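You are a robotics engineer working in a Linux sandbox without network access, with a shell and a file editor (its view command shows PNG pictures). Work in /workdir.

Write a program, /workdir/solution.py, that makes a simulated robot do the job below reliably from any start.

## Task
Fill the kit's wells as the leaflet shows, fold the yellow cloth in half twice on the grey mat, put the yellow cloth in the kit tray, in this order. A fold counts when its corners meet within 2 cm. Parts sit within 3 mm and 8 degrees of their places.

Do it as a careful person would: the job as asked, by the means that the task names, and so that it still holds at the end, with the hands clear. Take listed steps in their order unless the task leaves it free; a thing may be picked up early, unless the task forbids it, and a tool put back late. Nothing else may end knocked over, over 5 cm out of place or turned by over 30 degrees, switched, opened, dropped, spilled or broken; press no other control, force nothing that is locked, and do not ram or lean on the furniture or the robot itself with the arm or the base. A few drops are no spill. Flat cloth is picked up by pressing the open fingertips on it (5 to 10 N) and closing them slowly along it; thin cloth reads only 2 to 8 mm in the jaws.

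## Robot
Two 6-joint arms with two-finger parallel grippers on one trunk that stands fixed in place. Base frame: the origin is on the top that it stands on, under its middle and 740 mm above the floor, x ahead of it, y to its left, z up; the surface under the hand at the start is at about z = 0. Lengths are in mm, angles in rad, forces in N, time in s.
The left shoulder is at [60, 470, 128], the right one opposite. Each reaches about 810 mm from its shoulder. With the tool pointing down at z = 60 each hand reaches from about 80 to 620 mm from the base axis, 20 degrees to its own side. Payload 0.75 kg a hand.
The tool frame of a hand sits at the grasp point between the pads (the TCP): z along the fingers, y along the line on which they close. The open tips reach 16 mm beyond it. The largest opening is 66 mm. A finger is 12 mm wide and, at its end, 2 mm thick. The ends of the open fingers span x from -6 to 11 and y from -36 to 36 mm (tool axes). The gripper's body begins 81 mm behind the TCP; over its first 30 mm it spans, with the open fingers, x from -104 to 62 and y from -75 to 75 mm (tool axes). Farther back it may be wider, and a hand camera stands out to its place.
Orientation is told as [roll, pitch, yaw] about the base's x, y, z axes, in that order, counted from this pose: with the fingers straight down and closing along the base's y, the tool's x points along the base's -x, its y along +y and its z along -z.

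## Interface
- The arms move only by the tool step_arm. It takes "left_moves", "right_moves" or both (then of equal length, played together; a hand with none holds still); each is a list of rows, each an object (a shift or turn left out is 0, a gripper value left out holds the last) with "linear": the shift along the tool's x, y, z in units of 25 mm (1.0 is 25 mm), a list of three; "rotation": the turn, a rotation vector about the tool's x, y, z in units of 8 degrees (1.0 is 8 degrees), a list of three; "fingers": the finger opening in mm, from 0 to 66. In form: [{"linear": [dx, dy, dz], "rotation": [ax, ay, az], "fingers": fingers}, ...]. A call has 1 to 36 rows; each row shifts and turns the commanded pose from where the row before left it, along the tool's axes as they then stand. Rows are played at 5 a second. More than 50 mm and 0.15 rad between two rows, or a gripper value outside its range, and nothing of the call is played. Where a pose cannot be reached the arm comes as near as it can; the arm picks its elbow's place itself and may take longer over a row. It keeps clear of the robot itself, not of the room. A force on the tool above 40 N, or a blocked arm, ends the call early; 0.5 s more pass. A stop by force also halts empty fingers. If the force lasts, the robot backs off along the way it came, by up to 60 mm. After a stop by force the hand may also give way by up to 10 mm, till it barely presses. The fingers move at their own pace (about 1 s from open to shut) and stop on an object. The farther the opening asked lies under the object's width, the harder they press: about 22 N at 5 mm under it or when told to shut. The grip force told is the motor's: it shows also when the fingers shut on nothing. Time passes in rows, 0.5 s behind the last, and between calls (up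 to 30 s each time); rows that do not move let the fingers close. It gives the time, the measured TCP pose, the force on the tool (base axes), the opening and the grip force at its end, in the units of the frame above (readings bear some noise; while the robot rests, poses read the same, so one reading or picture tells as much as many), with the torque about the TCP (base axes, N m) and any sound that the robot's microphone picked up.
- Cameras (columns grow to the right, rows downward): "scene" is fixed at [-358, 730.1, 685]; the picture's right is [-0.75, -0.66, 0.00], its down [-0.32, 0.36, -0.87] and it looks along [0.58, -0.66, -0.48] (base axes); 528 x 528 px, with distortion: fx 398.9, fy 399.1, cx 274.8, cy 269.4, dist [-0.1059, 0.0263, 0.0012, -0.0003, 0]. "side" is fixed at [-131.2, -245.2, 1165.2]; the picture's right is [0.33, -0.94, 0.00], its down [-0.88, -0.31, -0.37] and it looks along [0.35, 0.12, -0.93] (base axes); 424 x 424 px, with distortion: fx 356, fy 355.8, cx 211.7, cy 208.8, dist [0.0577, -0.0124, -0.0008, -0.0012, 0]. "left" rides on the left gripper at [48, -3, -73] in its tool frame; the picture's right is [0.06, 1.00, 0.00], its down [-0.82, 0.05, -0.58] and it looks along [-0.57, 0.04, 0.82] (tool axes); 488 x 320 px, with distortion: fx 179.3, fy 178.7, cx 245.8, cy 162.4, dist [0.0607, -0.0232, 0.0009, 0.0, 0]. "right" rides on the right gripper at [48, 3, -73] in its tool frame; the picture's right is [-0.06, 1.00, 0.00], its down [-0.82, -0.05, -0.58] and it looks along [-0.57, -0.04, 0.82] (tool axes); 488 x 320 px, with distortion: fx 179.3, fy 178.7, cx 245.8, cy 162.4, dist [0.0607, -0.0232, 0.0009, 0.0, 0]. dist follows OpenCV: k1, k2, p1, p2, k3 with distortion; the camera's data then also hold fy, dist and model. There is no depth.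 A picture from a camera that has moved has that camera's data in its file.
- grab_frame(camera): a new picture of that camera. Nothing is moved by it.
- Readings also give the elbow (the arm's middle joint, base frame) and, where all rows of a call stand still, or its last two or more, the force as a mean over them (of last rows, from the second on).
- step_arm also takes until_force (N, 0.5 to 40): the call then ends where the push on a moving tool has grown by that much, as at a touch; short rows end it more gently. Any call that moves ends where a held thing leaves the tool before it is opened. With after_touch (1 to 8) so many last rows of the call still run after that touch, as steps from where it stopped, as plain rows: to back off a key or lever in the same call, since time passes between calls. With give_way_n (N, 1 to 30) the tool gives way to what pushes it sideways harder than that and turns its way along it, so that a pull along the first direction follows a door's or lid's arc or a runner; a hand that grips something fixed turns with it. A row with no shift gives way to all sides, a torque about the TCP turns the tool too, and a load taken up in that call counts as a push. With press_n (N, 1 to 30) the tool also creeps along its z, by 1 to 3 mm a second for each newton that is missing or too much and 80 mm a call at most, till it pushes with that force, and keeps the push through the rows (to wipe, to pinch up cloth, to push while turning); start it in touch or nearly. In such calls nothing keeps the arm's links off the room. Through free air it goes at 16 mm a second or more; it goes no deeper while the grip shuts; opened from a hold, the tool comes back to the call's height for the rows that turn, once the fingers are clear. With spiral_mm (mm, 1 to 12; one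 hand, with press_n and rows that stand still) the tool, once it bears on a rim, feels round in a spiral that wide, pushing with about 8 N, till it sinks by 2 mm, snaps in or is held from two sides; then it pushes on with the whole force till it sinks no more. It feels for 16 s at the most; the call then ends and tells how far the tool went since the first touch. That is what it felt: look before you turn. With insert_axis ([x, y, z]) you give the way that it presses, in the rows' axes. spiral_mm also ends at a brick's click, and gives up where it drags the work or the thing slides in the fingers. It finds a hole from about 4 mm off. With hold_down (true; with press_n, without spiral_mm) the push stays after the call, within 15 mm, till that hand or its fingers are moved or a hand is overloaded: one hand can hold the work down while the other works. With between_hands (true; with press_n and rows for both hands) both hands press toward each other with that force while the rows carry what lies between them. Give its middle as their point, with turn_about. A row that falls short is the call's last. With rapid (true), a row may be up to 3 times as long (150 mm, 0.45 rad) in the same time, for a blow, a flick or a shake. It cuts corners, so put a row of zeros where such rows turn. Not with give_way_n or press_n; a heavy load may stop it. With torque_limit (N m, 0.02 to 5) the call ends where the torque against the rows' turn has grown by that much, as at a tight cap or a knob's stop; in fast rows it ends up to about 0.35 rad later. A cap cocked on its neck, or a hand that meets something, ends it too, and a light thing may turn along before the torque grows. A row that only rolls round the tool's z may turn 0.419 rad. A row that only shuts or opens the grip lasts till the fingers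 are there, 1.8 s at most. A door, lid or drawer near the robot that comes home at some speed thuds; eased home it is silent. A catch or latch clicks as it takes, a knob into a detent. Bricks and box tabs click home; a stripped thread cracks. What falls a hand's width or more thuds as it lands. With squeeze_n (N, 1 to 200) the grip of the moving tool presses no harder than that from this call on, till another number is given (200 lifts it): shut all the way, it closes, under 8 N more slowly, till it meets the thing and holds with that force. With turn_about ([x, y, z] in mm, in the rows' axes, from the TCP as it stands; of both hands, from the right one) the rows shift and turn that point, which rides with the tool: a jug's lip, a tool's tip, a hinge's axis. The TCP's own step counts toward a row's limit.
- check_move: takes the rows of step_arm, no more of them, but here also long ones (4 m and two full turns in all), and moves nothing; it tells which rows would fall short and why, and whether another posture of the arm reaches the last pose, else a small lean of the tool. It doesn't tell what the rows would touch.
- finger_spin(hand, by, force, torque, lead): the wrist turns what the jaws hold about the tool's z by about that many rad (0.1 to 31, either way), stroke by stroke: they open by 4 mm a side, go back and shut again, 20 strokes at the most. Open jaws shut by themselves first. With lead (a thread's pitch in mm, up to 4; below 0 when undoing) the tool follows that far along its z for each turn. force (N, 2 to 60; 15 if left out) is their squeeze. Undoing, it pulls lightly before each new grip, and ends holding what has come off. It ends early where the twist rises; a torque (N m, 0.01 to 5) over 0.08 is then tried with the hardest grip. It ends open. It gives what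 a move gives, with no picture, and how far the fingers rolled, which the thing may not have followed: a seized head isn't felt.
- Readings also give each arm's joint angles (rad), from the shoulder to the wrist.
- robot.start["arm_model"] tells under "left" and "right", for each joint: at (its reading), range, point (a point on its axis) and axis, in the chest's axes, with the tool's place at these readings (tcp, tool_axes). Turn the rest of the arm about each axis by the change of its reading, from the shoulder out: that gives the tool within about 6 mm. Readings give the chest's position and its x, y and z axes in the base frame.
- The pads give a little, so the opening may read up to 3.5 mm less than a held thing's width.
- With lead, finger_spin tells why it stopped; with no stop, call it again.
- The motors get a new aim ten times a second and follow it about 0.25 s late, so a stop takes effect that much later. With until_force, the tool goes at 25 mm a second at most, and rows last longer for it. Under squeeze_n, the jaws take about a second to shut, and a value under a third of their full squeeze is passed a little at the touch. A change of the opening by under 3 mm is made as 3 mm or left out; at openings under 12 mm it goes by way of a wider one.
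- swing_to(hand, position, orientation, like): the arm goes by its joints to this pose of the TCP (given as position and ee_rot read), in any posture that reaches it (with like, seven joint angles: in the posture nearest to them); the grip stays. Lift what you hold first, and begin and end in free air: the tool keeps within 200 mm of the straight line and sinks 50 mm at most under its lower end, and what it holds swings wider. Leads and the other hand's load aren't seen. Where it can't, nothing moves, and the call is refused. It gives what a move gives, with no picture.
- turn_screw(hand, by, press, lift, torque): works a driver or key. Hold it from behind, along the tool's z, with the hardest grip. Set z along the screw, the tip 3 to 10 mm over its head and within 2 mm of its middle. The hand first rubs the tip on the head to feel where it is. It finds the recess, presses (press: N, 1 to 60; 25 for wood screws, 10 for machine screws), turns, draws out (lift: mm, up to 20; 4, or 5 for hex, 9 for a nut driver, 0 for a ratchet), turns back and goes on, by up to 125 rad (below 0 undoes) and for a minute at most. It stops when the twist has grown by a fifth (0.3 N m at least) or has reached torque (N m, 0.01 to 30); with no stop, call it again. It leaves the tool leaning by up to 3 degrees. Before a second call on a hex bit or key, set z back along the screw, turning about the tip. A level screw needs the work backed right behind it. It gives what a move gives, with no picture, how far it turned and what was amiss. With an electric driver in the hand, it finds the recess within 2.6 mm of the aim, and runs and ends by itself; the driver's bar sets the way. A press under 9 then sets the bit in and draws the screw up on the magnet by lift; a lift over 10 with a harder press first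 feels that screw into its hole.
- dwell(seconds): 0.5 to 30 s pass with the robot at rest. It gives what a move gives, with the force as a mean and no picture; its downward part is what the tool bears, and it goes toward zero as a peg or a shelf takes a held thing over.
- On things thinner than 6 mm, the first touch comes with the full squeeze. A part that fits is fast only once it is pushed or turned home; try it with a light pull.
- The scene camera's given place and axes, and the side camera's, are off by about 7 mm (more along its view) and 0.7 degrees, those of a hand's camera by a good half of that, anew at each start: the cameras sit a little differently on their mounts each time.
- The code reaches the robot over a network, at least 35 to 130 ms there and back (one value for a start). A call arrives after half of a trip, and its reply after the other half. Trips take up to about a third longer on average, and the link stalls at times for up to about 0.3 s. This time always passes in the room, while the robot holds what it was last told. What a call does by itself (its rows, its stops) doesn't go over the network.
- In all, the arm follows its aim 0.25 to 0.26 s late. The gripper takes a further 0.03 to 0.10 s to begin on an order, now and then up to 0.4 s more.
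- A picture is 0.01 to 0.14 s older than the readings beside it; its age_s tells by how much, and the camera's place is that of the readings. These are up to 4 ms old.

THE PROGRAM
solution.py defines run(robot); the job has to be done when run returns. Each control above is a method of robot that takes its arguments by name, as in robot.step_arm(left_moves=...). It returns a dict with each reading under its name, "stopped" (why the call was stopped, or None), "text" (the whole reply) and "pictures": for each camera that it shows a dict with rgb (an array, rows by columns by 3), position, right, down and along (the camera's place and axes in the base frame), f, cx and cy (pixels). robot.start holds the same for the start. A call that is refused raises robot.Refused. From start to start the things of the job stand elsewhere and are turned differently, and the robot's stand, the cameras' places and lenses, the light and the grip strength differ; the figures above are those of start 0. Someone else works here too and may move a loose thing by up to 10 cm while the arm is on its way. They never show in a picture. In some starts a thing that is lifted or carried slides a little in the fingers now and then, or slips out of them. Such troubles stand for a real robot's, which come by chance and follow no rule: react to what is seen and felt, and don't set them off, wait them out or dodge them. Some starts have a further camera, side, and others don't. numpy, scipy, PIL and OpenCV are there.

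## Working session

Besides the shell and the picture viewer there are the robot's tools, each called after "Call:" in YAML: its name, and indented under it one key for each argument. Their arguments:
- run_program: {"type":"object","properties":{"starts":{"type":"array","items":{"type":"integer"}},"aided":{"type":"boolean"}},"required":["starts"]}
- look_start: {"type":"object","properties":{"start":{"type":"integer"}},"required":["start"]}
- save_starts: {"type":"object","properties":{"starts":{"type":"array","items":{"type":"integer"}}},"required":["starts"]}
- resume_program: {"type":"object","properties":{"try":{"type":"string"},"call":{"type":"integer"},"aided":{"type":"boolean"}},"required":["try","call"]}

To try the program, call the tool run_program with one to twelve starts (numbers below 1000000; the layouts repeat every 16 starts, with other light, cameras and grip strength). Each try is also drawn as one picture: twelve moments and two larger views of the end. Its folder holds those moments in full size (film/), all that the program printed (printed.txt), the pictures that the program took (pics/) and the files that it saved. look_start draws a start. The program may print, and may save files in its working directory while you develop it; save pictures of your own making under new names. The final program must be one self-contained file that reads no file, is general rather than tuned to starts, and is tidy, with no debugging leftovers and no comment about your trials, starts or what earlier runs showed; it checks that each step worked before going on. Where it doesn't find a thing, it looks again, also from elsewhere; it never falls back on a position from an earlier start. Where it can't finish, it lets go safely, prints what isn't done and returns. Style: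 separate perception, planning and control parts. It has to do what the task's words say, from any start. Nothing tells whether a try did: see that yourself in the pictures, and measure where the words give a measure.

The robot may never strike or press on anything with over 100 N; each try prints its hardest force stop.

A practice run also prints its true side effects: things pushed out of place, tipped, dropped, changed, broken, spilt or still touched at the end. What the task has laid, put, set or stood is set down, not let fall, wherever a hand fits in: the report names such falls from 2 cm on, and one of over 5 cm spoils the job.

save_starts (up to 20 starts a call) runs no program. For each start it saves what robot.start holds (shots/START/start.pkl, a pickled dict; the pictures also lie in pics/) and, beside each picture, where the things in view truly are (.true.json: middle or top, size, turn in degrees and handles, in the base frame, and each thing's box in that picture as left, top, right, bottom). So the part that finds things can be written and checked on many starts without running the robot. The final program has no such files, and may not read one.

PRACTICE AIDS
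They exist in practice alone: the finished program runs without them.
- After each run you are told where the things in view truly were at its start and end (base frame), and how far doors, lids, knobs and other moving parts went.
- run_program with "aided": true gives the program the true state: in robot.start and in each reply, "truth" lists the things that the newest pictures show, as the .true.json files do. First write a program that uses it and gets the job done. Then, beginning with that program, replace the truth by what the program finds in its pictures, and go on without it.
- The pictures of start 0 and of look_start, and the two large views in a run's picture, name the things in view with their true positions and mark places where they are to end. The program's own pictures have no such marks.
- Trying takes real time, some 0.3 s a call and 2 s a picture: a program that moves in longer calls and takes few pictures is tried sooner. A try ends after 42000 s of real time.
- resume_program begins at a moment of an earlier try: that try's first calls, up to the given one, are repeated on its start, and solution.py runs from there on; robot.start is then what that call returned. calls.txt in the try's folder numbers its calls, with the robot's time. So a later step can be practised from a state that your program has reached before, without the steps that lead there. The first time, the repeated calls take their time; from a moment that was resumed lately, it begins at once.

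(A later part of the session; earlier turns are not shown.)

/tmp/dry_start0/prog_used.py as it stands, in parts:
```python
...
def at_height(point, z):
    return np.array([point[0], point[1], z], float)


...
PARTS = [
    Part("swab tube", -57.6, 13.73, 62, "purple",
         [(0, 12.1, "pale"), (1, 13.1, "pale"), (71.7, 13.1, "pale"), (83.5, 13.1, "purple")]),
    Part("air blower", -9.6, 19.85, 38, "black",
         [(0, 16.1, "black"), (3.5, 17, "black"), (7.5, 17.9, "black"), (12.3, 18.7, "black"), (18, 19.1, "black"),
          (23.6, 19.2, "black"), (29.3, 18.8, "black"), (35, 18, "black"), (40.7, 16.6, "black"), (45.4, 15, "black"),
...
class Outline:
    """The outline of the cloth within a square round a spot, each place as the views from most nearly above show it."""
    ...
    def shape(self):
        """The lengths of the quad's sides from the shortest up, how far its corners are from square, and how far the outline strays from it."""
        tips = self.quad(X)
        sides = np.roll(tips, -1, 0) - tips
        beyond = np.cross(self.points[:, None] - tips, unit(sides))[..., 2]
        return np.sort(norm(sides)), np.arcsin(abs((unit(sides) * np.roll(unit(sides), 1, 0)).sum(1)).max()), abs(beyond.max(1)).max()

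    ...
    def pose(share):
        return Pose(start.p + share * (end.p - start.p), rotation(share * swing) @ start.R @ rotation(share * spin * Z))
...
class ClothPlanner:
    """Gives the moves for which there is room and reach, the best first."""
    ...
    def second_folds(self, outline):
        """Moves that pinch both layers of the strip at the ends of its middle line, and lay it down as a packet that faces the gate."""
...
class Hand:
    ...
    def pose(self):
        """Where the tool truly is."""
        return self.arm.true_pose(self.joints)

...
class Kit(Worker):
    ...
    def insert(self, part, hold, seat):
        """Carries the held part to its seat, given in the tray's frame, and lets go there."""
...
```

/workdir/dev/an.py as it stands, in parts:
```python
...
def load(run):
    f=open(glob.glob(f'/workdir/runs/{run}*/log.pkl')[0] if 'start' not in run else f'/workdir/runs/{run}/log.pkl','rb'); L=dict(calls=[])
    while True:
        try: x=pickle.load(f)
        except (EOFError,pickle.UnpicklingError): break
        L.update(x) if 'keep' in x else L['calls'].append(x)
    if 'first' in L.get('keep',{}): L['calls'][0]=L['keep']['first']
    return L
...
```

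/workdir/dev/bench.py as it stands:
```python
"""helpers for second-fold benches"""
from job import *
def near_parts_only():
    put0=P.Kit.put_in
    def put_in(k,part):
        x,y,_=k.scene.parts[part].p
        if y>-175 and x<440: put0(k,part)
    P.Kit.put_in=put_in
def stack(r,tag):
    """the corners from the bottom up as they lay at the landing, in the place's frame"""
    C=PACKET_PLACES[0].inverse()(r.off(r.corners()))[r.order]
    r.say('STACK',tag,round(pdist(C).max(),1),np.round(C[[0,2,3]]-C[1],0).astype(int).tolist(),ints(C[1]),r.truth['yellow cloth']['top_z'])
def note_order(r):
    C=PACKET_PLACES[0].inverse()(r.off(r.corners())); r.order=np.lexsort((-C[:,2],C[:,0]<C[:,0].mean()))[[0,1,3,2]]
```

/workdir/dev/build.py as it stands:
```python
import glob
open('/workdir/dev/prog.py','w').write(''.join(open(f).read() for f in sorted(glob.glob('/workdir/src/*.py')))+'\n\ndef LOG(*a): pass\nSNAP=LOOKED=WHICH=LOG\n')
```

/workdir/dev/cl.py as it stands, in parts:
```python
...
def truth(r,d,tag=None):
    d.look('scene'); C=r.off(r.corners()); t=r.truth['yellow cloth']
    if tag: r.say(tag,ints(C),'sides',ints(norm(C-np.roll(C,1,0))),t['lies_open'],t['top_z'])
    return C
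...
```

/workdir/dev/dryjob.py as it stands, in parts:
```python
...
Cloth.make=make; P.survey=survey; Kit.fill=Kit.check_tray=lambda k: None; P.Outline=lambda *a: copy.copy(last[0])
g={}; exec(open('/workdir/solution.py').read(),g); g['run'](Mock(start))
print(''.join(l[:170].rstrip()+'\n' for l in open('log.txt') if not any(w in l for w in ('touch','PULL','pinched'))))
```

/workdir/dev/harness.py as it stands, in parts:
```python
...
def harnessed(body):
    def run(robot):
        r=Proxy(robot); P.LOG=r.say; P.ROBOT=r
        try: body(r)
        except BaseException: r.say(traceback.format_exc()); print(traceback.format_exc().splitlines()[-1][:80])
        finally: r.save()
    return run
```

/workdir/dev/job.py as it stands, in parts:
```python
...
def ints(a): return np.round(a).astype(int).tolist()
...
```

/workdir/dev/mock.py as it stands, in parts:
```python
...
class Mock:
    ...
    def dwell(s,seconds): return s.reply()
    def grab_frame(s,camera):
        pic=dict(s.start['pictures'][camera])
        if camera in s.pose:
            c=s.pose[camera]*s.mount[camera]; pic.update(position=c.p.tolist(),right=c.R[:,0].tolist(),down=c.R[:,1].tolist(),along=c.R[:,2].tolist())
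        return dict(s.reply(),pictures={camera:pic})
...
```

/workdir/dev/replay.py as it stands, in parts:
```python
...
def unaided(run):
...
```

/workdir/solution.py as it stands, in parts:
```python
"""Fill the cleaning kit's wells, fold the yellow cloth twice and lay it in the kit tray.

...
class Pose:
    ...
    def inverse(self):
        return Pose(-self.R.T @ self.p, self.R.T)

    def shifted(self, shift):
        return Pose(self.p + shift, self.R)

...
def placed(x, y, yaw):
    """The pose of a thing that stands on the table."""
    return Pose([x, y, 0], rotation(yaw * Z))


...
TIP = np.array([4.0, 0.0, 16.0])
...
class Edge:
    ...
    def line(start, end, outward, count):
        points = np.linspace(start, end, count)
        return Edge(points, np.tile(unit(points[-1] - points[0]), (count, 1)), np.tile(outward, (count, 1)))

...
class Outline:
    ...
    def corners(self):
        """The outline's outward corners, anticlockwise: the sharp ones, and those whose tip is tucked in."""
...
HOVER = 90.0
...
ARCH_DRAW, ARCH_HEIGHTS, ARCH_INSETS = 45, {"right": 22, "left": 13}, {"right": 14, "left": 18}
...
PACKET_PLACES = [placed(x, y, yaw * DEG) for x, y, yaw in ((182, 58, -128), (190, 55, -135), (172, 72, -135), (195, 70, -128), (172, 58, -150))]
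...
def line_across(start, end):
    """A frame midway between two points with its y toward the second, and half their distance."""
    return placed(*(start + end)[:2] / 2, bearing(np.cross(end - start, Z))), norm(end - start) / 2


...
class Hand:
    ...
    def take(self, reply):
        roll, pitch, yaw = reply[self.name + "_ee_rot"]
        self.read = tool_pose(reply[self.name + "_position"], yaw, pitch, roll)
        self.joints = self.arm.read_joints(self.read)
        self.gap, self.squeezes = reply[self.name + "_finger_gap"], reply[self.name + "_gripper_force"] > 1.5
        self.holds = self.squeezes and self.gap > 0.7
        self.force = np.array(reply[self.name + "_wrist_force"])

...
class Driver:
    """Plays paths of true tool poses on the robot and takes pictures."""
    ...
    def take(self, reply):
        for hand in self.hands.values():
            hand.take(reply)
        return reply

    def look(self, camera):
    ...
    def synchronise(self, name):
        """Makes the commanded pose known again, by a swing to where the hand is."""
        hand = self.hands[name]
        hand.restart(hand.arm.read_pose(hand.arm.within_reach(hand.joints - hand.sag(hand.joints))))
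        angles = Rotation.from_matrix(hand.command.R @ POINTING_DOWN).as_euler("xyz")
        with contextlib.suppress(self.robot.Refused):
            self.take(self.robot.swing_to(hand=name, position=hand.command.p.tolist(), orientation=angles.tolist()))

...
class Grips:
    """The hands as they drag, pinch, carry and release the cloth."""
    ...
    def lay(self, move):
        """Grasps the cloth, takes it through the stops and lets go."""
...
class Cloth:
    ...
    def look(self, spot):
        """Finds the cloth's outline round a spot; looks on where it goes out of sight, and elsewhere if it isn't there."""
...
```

```bash
cd /workdir; grep -h "HINDERED \(swab\|air\|dust\|spray\|putty\)" runs/*/log.txt | sed -E 's/^\[[^]]*\] //; s/ [0-9.]+$//' | sort | uniq -c; grep -l "gripped" runs/*/log.txt | wc -l; cat runs/*/log.txt | grep -c "gripped"
```

```text
      1 HINDERED air blower forced
      2 HINDERED air blower the part has slipped or met something
      1 HINDERED air blower the tray isn't where it was
      1 HINDERED dust brush forced
      1 HINDERED dust brush the tray isn't where it was
      1 HINDERED putty jar forced
      4 HINDERED putty jar the part has slipped or met something
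      1 HINDERED putty jar the part jams
      1 HINDERED spray bottle forced
      1 HINDERED spray bottle the tray isn't where it was
129
562
```

```bash
cd /workdir; cat > /tmp/prep.py <<'E'
import sys; sys.path.insert(0,'/workdir/dev')
from replay import *
arms,sc,views,looks=unaided('045_start214')
for L in looks[:14]: print(L[0].call,L[-1].call)
L=[L for L in looks if L[-1].call==278][0]
spot=np.mean([v.pose.p for v in L],0); o=Outline(L,sc,at_height(spot,0),400,2); print(o.shape(),o.centre)
sc.parts={p:sc.tray*p.well for p in PARTS}; sc.seated=list(PARTS)
pickle.dump((arms,sc,o),open('/workdir/exps/214_283.pkl','wb'))
m=next(ClothPlanner(arms,sc).second_folds(o)); print({n:s.poses[0].p for n,s in m.sweeps.items()})
E
python3 dev/build.py; python3 /tmp/prep.py; cat dev/mock.py | head -80; sed -n 1,80p src/35_scene.py
```

```text
123 129
139 145
155 161
171 177
200 206
216 222
242 248
272 278
304 310
343 349
359 365
397 403
413 419
429 435
(array([146.1, 148.7, 291.2, 297.6]), np.float64(0.04750334148284704), np.float64(7.004331256877833)) [200.  116.2   0. ]
{'left': array([151. , 151.2,  16.1]), 'right': array([255.2,  75.3,  15.4])}
"""kinematic stand-in for the robot, to find exceptions without a sim"""
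import sys,pickle,copy; sys.path.insert(0,'/workdir/dev')
import numpy as np
import prog as P
from prog import *
class Mock:
    class Refused(Exception): pass
    def __init__(s,start):
        s.start=start; s.t=0; s.pose={}; s.gap={}; s.mount={}
        for n in ('left','right'):
            r,p,y=start[n+'_ee_rot']; s.pose[n]=tool_pose(start[n+'_position'],y,p,r); s.gap[n]=66.; s.mount[n]=s.pose[n].inverse()*View(start['pictures'][n]).read_pose
    def reply(s):
        d=dict(time=s.t,stopped=None,text='')
        for n,p in s.pose.items():
            d.update({n+'_position':p.p.tolist(),n+'_ee_rot':Rotation.from_matrix(p.R@POINTING_DOWN).as_euler('xyz').tolist(),n+'_finger_gap':max(s.gap[n],5.),n+'_wrist_force':[0,0,0],n+'_gripper_force':30*(s.gap[n]<5)})
        return d
    def step_arm(s,**kw):
        for n in s.pose:
            rows=kw.get(n+'_moves',[]); assert len(rows)<=36
            for row in rows:
                l,a=np.array(row.get('linear',[0,0,0.]))*25,np.array(row.get('rotation',[0,0,0.]))*8*DEG; assert norm(l)<=50 and norm(a)<=.15
                s.pose[n]=s.pose[n]*Pose(l,rotation(a)); s.gap[n]=row.get('fingers',s.gap[n])
        s.t+=.5+.2*max(len(kw.get(n+'_moves',[])) for n in s.pose); return s.reply()
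    def swing_to(s,hand,position,orientation): s.pose[hand]=tool_pose(position,*orientation[::-1]); return s.reply()
    def dwell(s,seconds): return s.reply()
    def grab_frame(s,camera):
        pic=dict(s.start['pictures'][camera])
        if camera in s.pose:
            c=s.pose[camera]*s.mount[camera]; pic.update(position=c.p.tolist(),right=c.R[:,0].tolist(),down=c.R[:,1].tolist(),along=c.R[:,2].tolist())
        return dict(s.reply(),pictures={camera:pic})
def outline_of(pose,hx,hy):
    o=Outline.__new__(Outline); o.origin=at_height(pose.p,1.5)-[400,400,0]; tips=pose([[-hx,-hy,0],[hx,-hy,0],[hx,hy,0],[-hx,hy,0]])
    o.mask=cv2.fillPoly(np.zeros((800,800),np.uint8),[np.int32(np.rint((tips-o.origin)[:,:2]))],1); c=cv2.findContours(o.mask,cv2.RETR_EXTERNAL,cv2.CHAIN_APPROX_NONE)[0][0]
    o.area=cv2.contourArea(c); o.centre=pose.p; o.points=o.origin*[1,1,0]+o.evened(c[::-1,0]); o.sure=np.ones(len(o.points),bool); o.has_moved=lambda v: False
    return o


# ======================================================================================
# Perception: tray, mat and leaflet, and the arms' calibration on them
# ======================================================================================

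def outline(half, count):
    """Points round a level rectangle of these half sides, at the height half[2]."""
    run = np.linspace(-0.85, 0.85, count)
    return np.concatenate([grid([-1, 1], run, [1]), grid(run, [-1, 1], [1])]) * half


TRAY_TEMPLATE = [("blue", np.r_[grid(np.linspace(-120, 50, 4), [-112, -60, 60, 112], [15]), grid([-120, 50], [-20, 20], [15])]),
                 ("dark", grid([78, 124], np.linspace(-112, 112, 6), [FOAM_TOP])),
                 ("not blue", outline(TRAY_RIM + [16, 16, -15], 5))]
MAT_TEMPLATE = [("not wood", outline(MAT_HALF - [12, 12, 0], 12)), ("wood", outline(MAT_HALF + [12, 12, 0], 12))]


def leaflet_face(up, across):
    """Points in the plane of the leaflet's front, by share of its height and by y."""
    spots = grid(up, across)
    return np.c_[LEAFLET_HALF[0] * (spots[:, 0] - 1), spots[:, 1], LEAFLET_HEIGHT * spots[:, 0]]


LEAFLET_TEMPLATE = [("white", np.r_[leaflet_face([0.03, 0.86], np.linspace(-200, 200, 9)),
                                    leaflet_face(np.linspace(0.1, 0.8, 6), [-204, 204])]),
                    ("not white", np.r_[grid([-LEAFLET_HALF[0] - 9], np.linspace(-200, 200, 12), [0]),
                                        leaflet_face(np.linspace(0.03, 0.3, 5), [-222, 222])])]


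def tray_edges(eye):
    """The tray's edges that show from a point in its frame: those out of blue, and those out of black."""
    blue, black = [], []
    for axis, run in ((X, 112 * Y), (Y, 116 * X)):
        for outward in (axis, -axis):
            beyond = eye @ outward - TRAY_RIM @ axis
            if abs(beyond - 10) > 30:
                size = TRAY_RIM if beyond < 0 else TRAY_FOOT
                middle = (outward + Z) * size
                blue.append(Edge.line(middle - run, middle + run, outward, 32))
    for corner, other, inward in (((1, -1), (1, 1), -X), ((1, 1), (0.6, 1), -Y), ((1, -1), (0.6, -1), Y)):
        start, end = (np.r_[ends * TRAY_INSIDE, FOAM_TOP] for ends in (np.array(corner), np.array(other)))
        if (eye - start) @ inward < 0:
            start, end = at_height(start, TRAY_RIM[2]), at_height(end, TRAY_RIM[2])
        blue.append(Edge.line(start + 10 * unit(end - start), end - 4 * unit(end - start), inward, int(norm(end - start) / 6)))
    middle = np.array([FOAM_FRONT, 0, FOAM_TOP if eye[0] > FOAM_FRONT else TRAY_FLOOR])
    blue.append(Edge.line(middle - 116 * Y, middle + 116 * Y, X, 36))
    angles = np.linspace(0, 2 * np.pi, 20, endpoint=False)
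    for part in PARTS:
        centre = np.array([WELLS_X, part.well_y, FOAM_TOP])
        rim = centre + part.well_radius * heading(angles)
        on_floor = rim + (rim - eye) * (FOAM_TOP - TRAY_FLOOR) / (eye[2] - FOAM_TOP)
        beyond = norm((on_floor - centre)[:, :2]) - part.well_radius
        blue.append(Edge.circle(centre, part.well_radius, angles[beyond < -2.5]))
        black.append(Edge.circle(centre, part.well_radius, angles[beyond > 3.5]))
    return Edge.joined(blue), Edge.joined(black)


def sight_tray(view, camera, reach):
    blue, black = tray_edges(camera.p)
    return Sighting.joined([sight(view, camera, blue, view.rgb[..., 2] - view.rgb[..., 0], reach, 12),
                            sight(view, camera, black, -view.rgb.mean(2), min(reach, 3), 6)])


def sight_mat(view, camera, reach):
    edges = [Edge.line(outward * MAT_HALF - 0.95 * run * MAT_HALF, outward * MAT_HALF + 0.95 * run * MAT_HALF, outward, 40)
             for outward, run in ((X, Y), (-X, Y), (Y, X), (-Y, X))]
    return sight(view, camera, Edge.joined(edges), view.rgb[..., 2] - view.rgb[..., 0], reach, 14)


def finger_edges(gap):
    edges = []
    for side in (1, -1):
        near, far, back, outer, flank = np.array([[9.1, 0, 16], [-0.9, 0, 16], [-15.1, 3.3, -30], [9.1, 1.5, 16], [14.8, 10.8, -10]]) * [1, side, 1] + side * gap / 2 * Y
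        for start, end, outward, count in ((near, far, Z, 6), (far, back, -X, 12), (outer, flank, X + side * Y, 12)):
            edges.append(Edge.line(start + 0.15 * (end - start), end - 0.15 * (end - start), outward, count))
    return Edge.joined(edges)


def sight_fingers(views, mount):
```

```bash
cd /workdir; cat > dev/ab.py <<'E'
"""paired second-fold trials from a resumed moment; each resume pops one variant from exps/queue.txt"""
from bench import *
def pop():
    L=open('/workdir/exps/queue.txt').read().splitlines(); open('/workdir/exps/queue.txt','w').write('\n'.join(L[1:])); return L[0] if L else 'pass'
def revive(r,start,state):
    arms,scene,*rest=pickle.load(open(state,'rb'))
    scene.parts={[q for q in PARTS if q.name==p.name][0]:v for p,v in scene.parts.items()}; scene.seated=[q for q in PARTS if q.name in [p.name for p in scene.seated]]
    class R: pass
    R.start=pickle.load(open(f'/workdir/shots/{start}/start.pkl','rb')); d=Driver(R); d.robot=r; d.arms=arms
    for n,h in d.hands.items(): h.arm=arms[n]
    d.take(r.dwell(seconds=0.5))
    for n in d.hands: d.synchronise(n)
    r.grab_frame(camera='scene'); tc=r.truth['kit tray']['centre']; r.off=scene.tray*placed(tc[0],tc[1],0).inverse(); r.d=d
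    r.keep.update(arms=arms,scene=scene,off=r.off,looks=[],snaps=[])
    return (d,scene,*rest)
V=dict(off={'left':0,'right':0},force=8,gap=44)
def trial(start,state):
    def body(r):
        variant=pop(); exec(variant,globals()); r.say('VARIANT',variant)
        d,scene,o=revive(r,start,state); fs=P.folding_stops
        def stops(line,spots,place,way):
            S=fs(line,spots,place,way)
            for n in S:
                for s in S[n][:2]: s.point=s.point+V['off'][n]*line.R[:,0]
            return S
        P.folding_stops=stops
        move=next(ClothPlanner(d.arms,scene).second_folds(o)); g=Grips(d,scene); sw=move.sweeps; move.force=V['force']; sw['right'].gap=V['gap']
        f0=line_across(*(sw[n].poses[1](TIP) for n in ('left','right')))[0]
        r.say('before',ints(f0.inverse()(r.off(r.corners()))))
        def snap(tag):
            n0=len(r.calls); r.grab_frame(camera='scene')
            if tag.endswith(('down','pinch','land')): [d.look(n) for n in sw]
            r.keep['snaps'].append((tag,n0,len(r.calls)))
            f=PACKET_PLACES[0] if tag.endswith(('land','left','hang')) else f0
            if tag.endswith('land'): note_order(r)
            r.say(tag,ints(f.inverse()(r.off(r.corners()))),[ints(f.inverse()(d.hands[n].pose(TIP))) for n in sorted(sw)],[d.hands[n].gap for n in sorted(sw)],r.truth['yellow cloth']['top_z'])
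        P.SNAP=snap
        g.driver.move({n:s.poses[0].shifted(HOVER*Z) for n,s in sw.items()},gaps={n:s.gap for n,s in sw.items()})
        g.lay(move); stack(r,variant)
        [d.look(n) for n in sw]
    return harnessed(body)
E
cat > exps/046.py <<'E'
import sys; sys.path.insert(0,'/workdir/dev')
from ab import *
run=trial(214,'/workdir/exps/214_283.pkl')
E
cp exps/046.py solution.py
cat > /tmp/dryab.py <<'E'
import sys,os,pickle; sys.path.insert(0,'/workdir/dev'); os.makedirs('/tmp/dry_start214',exist_ok=True); os.chdir('/tmp/dry_start214')
from mock import *
class M(Mock):
    def reply(s):
        d=Mock.reply(s); d['truth']=[dict(name='kit tray',centre=[125,-220,0]),dict(name='yellow cloth',centre=[0,0,0],own_corners=[[0,0,0],[100,0,1],[100,100,2],[0,100,3]],top_z=5)]; return d
m=M(pickle.load(open('/workdir/shots/214/start.pkl','rb')))
exec(open('/workdir/solution.py').read()); run(m); print(open('log.txt').read())
E
printf "V['off']['left']=-6\n" > exps/queue.txt; python3 /tmp/dryab.py
cat > exps/queue.txt <<'E'
pass
V['off']['left']=-6
P.ARCH_HEIGHTS['right']=30
P.ARCH_DRAW=60
P.ARCH_INSETS['left']=28
P.ARCH_HEIGHTS['left']=17
E
```

```text
[0 0s] VARIANT V['off']['left']=-6
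[4 0s] before [[224, -129, 0], [160, -52, 1], [83, -116, 2], [147, -193, 3]]
[13 16s] touch r [-4.8 -1.5  1.4]
[15 19s] pinched r 0N gap 5.0
[17 21s] tent [[224, -129, 0], [160, -52, 1], [83, -116, 2], [147, -193, 3]] [[2, -51, 59], [-3, 63, 30]] [62.0, 5.0] 5
[23 24s] tent down [[224, -129, 0], [160, -52, 1], [83, -116, 2], [147, -193, 3]] [[-3, -56, 13], [-3, 63, 30]] [62.0, 5.0] 5
[24 27s] pinched l 0N gap 5.0 r 0N gap 5.0
[27 27s] second fold pinch [[224, -129, 0], [160, -52, 1], [83, -116, 2], [147, -193, 3]] [[-3, -56, 13], [-3, 63, 30]] [5.0, 5.0] 5
[29 30s] second fold hang [[160, -109, 0], [98, -30, 1], [20, -93, 2], [82, -171, 3]] [[-232, -48, 159], [-193, 58, 161]] [5.0, 5.0] 5
[35 37s] second fold land [[160, -109, 0], [98, -30, 1], [20, -93, 2], [82, -171, 3]] [[4, -50, 13], [0, 59, 15]] [5.0, 5.0] 5
[39 41s] second fold left [[160, -109, 0], [98, -30, 1], [20, -93, 2], [82, -171, 3]] [[18, -50, 93], [11, 58, 92]] [18.0, 18.0] 5
[39 41s] STACK V['off']['left']=-6 141.4 [[-62, 78, 1], [-140, 16, 2], [-78, -62, 3]] [160, -109, 0] 5
[41 41s] real 1
```

Call:
resume_program:
  try: "045_start214"
  call: 283
  aided: true

```text
start 214: the program ran to its end; ended at 505 s after 36 calls; force stops 0; side effects: none; picture: runs/047_start214/film.png
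truly, at the start (base frame, mm): swab tube middle [247.0, -26.0, 42.0], turned 55.0 degrees; air blower middle [333.0, -232.0, 49.0], turned -8.0 degrees; dust brush middle [361.0, -5.0, 35.0], turned 151.0 degrees; spray bottle middle [268.0, -422.0, 51.0], turned -173.0 degrees; putty jar middle [376.0, -393.0, 23.0], turned -88.0 degrees; yellow cloth middle [208.0, 52.0, 21.0], its own corners [[151.0, 126.0, 6.0], [201.0, 50.0, 1.0], [159.0, 36.0, 39.0], [279.0, 141.0, 1.0]], 26% lying open; grey mat top [272.0, -70.0, 0.0], turned -90.0 degrees; kit tray top [93.0, -220.0, 4.0], turned -90.0 degrees; scrap tray middle [237.0, 685.0, 12.0], turned -90.0 degrees; leaflet middle [436.0, 860.0, 133.0], turned -90.0 degrees; parts board middle [107.0, 700.0, 7.0], turned -90.0 degrees; kit tray middle [125.0, -220.0, 15.0], turned -90.0 degrees
truly, at the end (base frame, mm): swab tube middle [226.0, -278.0, 46.0], turned 40.0 degrees; air blower middle [226.0, -230.0, 53.0], turned 8.0 degrees; dust brush middle [225.0, -319.0, 39.0], turned 120.0 degrees; spray bottle middle [227.0, -122.0, 55.0], turned -128.0 degrees; putty jar middle [226.0, -173.0, 27.0], turned -42.0 degrees; yellow cloth middle [205.0, 105.0, 4.0], its own corners [[170.0, 195.0, 1.0], [183.0, 201.0, 4.0], [187.0, 203.0, 5.0], [186.0, 201.0, 7.0]], 28% lying open; grey mat top [272.0, -70.0, 0.0], turned -90.0 degrees; kit tray top [93.0, -220.0, 4.0], turned -90.0 degrees; kit tray middle [125.0, -220.0, 15.0], turned -90.0 degrees; leaflet middle [526.0, -70.0, 133.0], turned -90.0 degrees
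```

```bash
cd /workdir; ls -t runs | head -3; cat runs/046_start214/log.txt
```

```text
047_start214
045_start213
045_start217cat: runs/046_start214/log.txt: No such file or directory
```

```bash
cd /workdir; cat runs/047_start214/log.txt; cat exps/queue.txt; ls runs/047_start214/pics; cat dev/sheet.py
```

```text
[0 457s] VARIANT pass
[4 460s] before [[145, -116, 5], [147, -116, 1], [-150, -113, 2], [-149, -116, 3]]
[9 468s] touch r [0.1 0.6 0.9]
[11 474s] pinched r 10N gap 3.3
[13 476s] tent [[118, -86, 5], [118, -89, 1], [-125, -83, 2], [-123, -84, 3]] [[0, -58, 53], [3, 56, 15]] [61.9, 3.3] 34.0
[18 479s] tent down [[118, -86, 5], [118, -89, 1], [-124, -83, 2], [-123, -84, 3]] [[0, -57, 13], [3, 56, 16]] [61.9, 3.3] 34.0
[19 488s] pinched l 0N gap 4.8 r -1N gap 3.3
[22 488s] second fold pinch [[109, -89, 5], [111, -91, 1], [-123, -82, 2], [-121, -83, 3]] [[-2, -59, 12], [3, 57, 17]] [4.8, 3.3] 34.0
[24 492s] second fold hang [[-228, -72, 31], [-246, -68, 30], [-247, -66, 26], [-248, -68, 35]] [[-228, -51, 153], [-187, 54, 151]] [4.5, 3.1] 171.0
[30 499s] second fold land [[-99, -95, 1], [-112, -90, 4], [-119, -88, 4], [-115, -88, 6]] [[1, -53, 10], [0, 59, 9]] [4.5, 3.4] 33.0
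[34 504s] second fold left [[-98, -97, 1], [-111, -90, 4], [-115, -88, 5], [-113, -88, 7]] [[16, -60, 75], [15, 57, 77]] [17.6, 16.3] 17.0
[34 504s] STACK pass 19.2 [[15, -9, -6], [-2, 0, -2], [2, -2, -3]] [-113, -88, 7] 17.0
[36 504s] real 291
V['off']['left']=-6
P.ARCH_HEIGHTS['right']=30
P.ARCH_DRAW=60
P.ARCH_INSETS['left']=28
P.ARCH_HEIGHTS['left']=17321_left.json
321_left.png
325_scene.json
325_scene.png
334_scene.json
334_scene.png
337_scene.json
337_scene.png
338_left.json
338_left.png
339_right.json
339_right.png
341_scene.json
341_scene.png
342_left.json
342_left.png
343_right.json
343_right.png
345_scene.json
345_scene.png
349_scene.json
349_scene.png
350_left.json
350_left.png
351_right.json
351_right.png
355_scene.json
355_scene.png
356_left.json
356_left.png
357_right.json
357_right.png
"""sheet.py COLS SCALE RUN_DIR name name ... -> /tmp/s.png"""
import sys,cv2,numpy as np,glob
cols,scale,d=int(sys.argv[1]),float(sys.argv[2]),sys.argv[3]
ims=[]
for n in sys.argv[4:]:
    if '/' in n: d,n=n.rsplit('/',1)
    f=(glob.glob(f'/workdir/runs/{d}/pics/{n}*.png')+glob.glob(f'/workdir/runs/{d}/film/{n}*.png'))[0]
    im=cv2.resize(cv2.imread(f),None,fx=scale,fy=scale,interpolation=cv2.INTER_AREA if scale<1 else cv2.INTER_CUBIC)
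    cv2.putText(im,f.split('/')[-1][:-4],(3,14),0,.5,(0,0,255),2); ims.append(im)
h,w=max(i.shape[0] for i in ims),max(i.shape[1] for i in ims)
S=np.zeros((h*((len(ims)+cols-1)//cols),w*cols,3),np.uint8)
for k,i in enumerate(ims): S[k//cols*h:k//cols*h+i.shape[0],k%cols*w:k%cols*w+i.shape[1]]=i
cv2.imwrite('/tmp/s.png',S)
```

```bash
cd /workdir; python3 dev/sheet.py 2 1.6 047_start214 338 339 342 343 350 351 356 357
```

```text
(no output)
```

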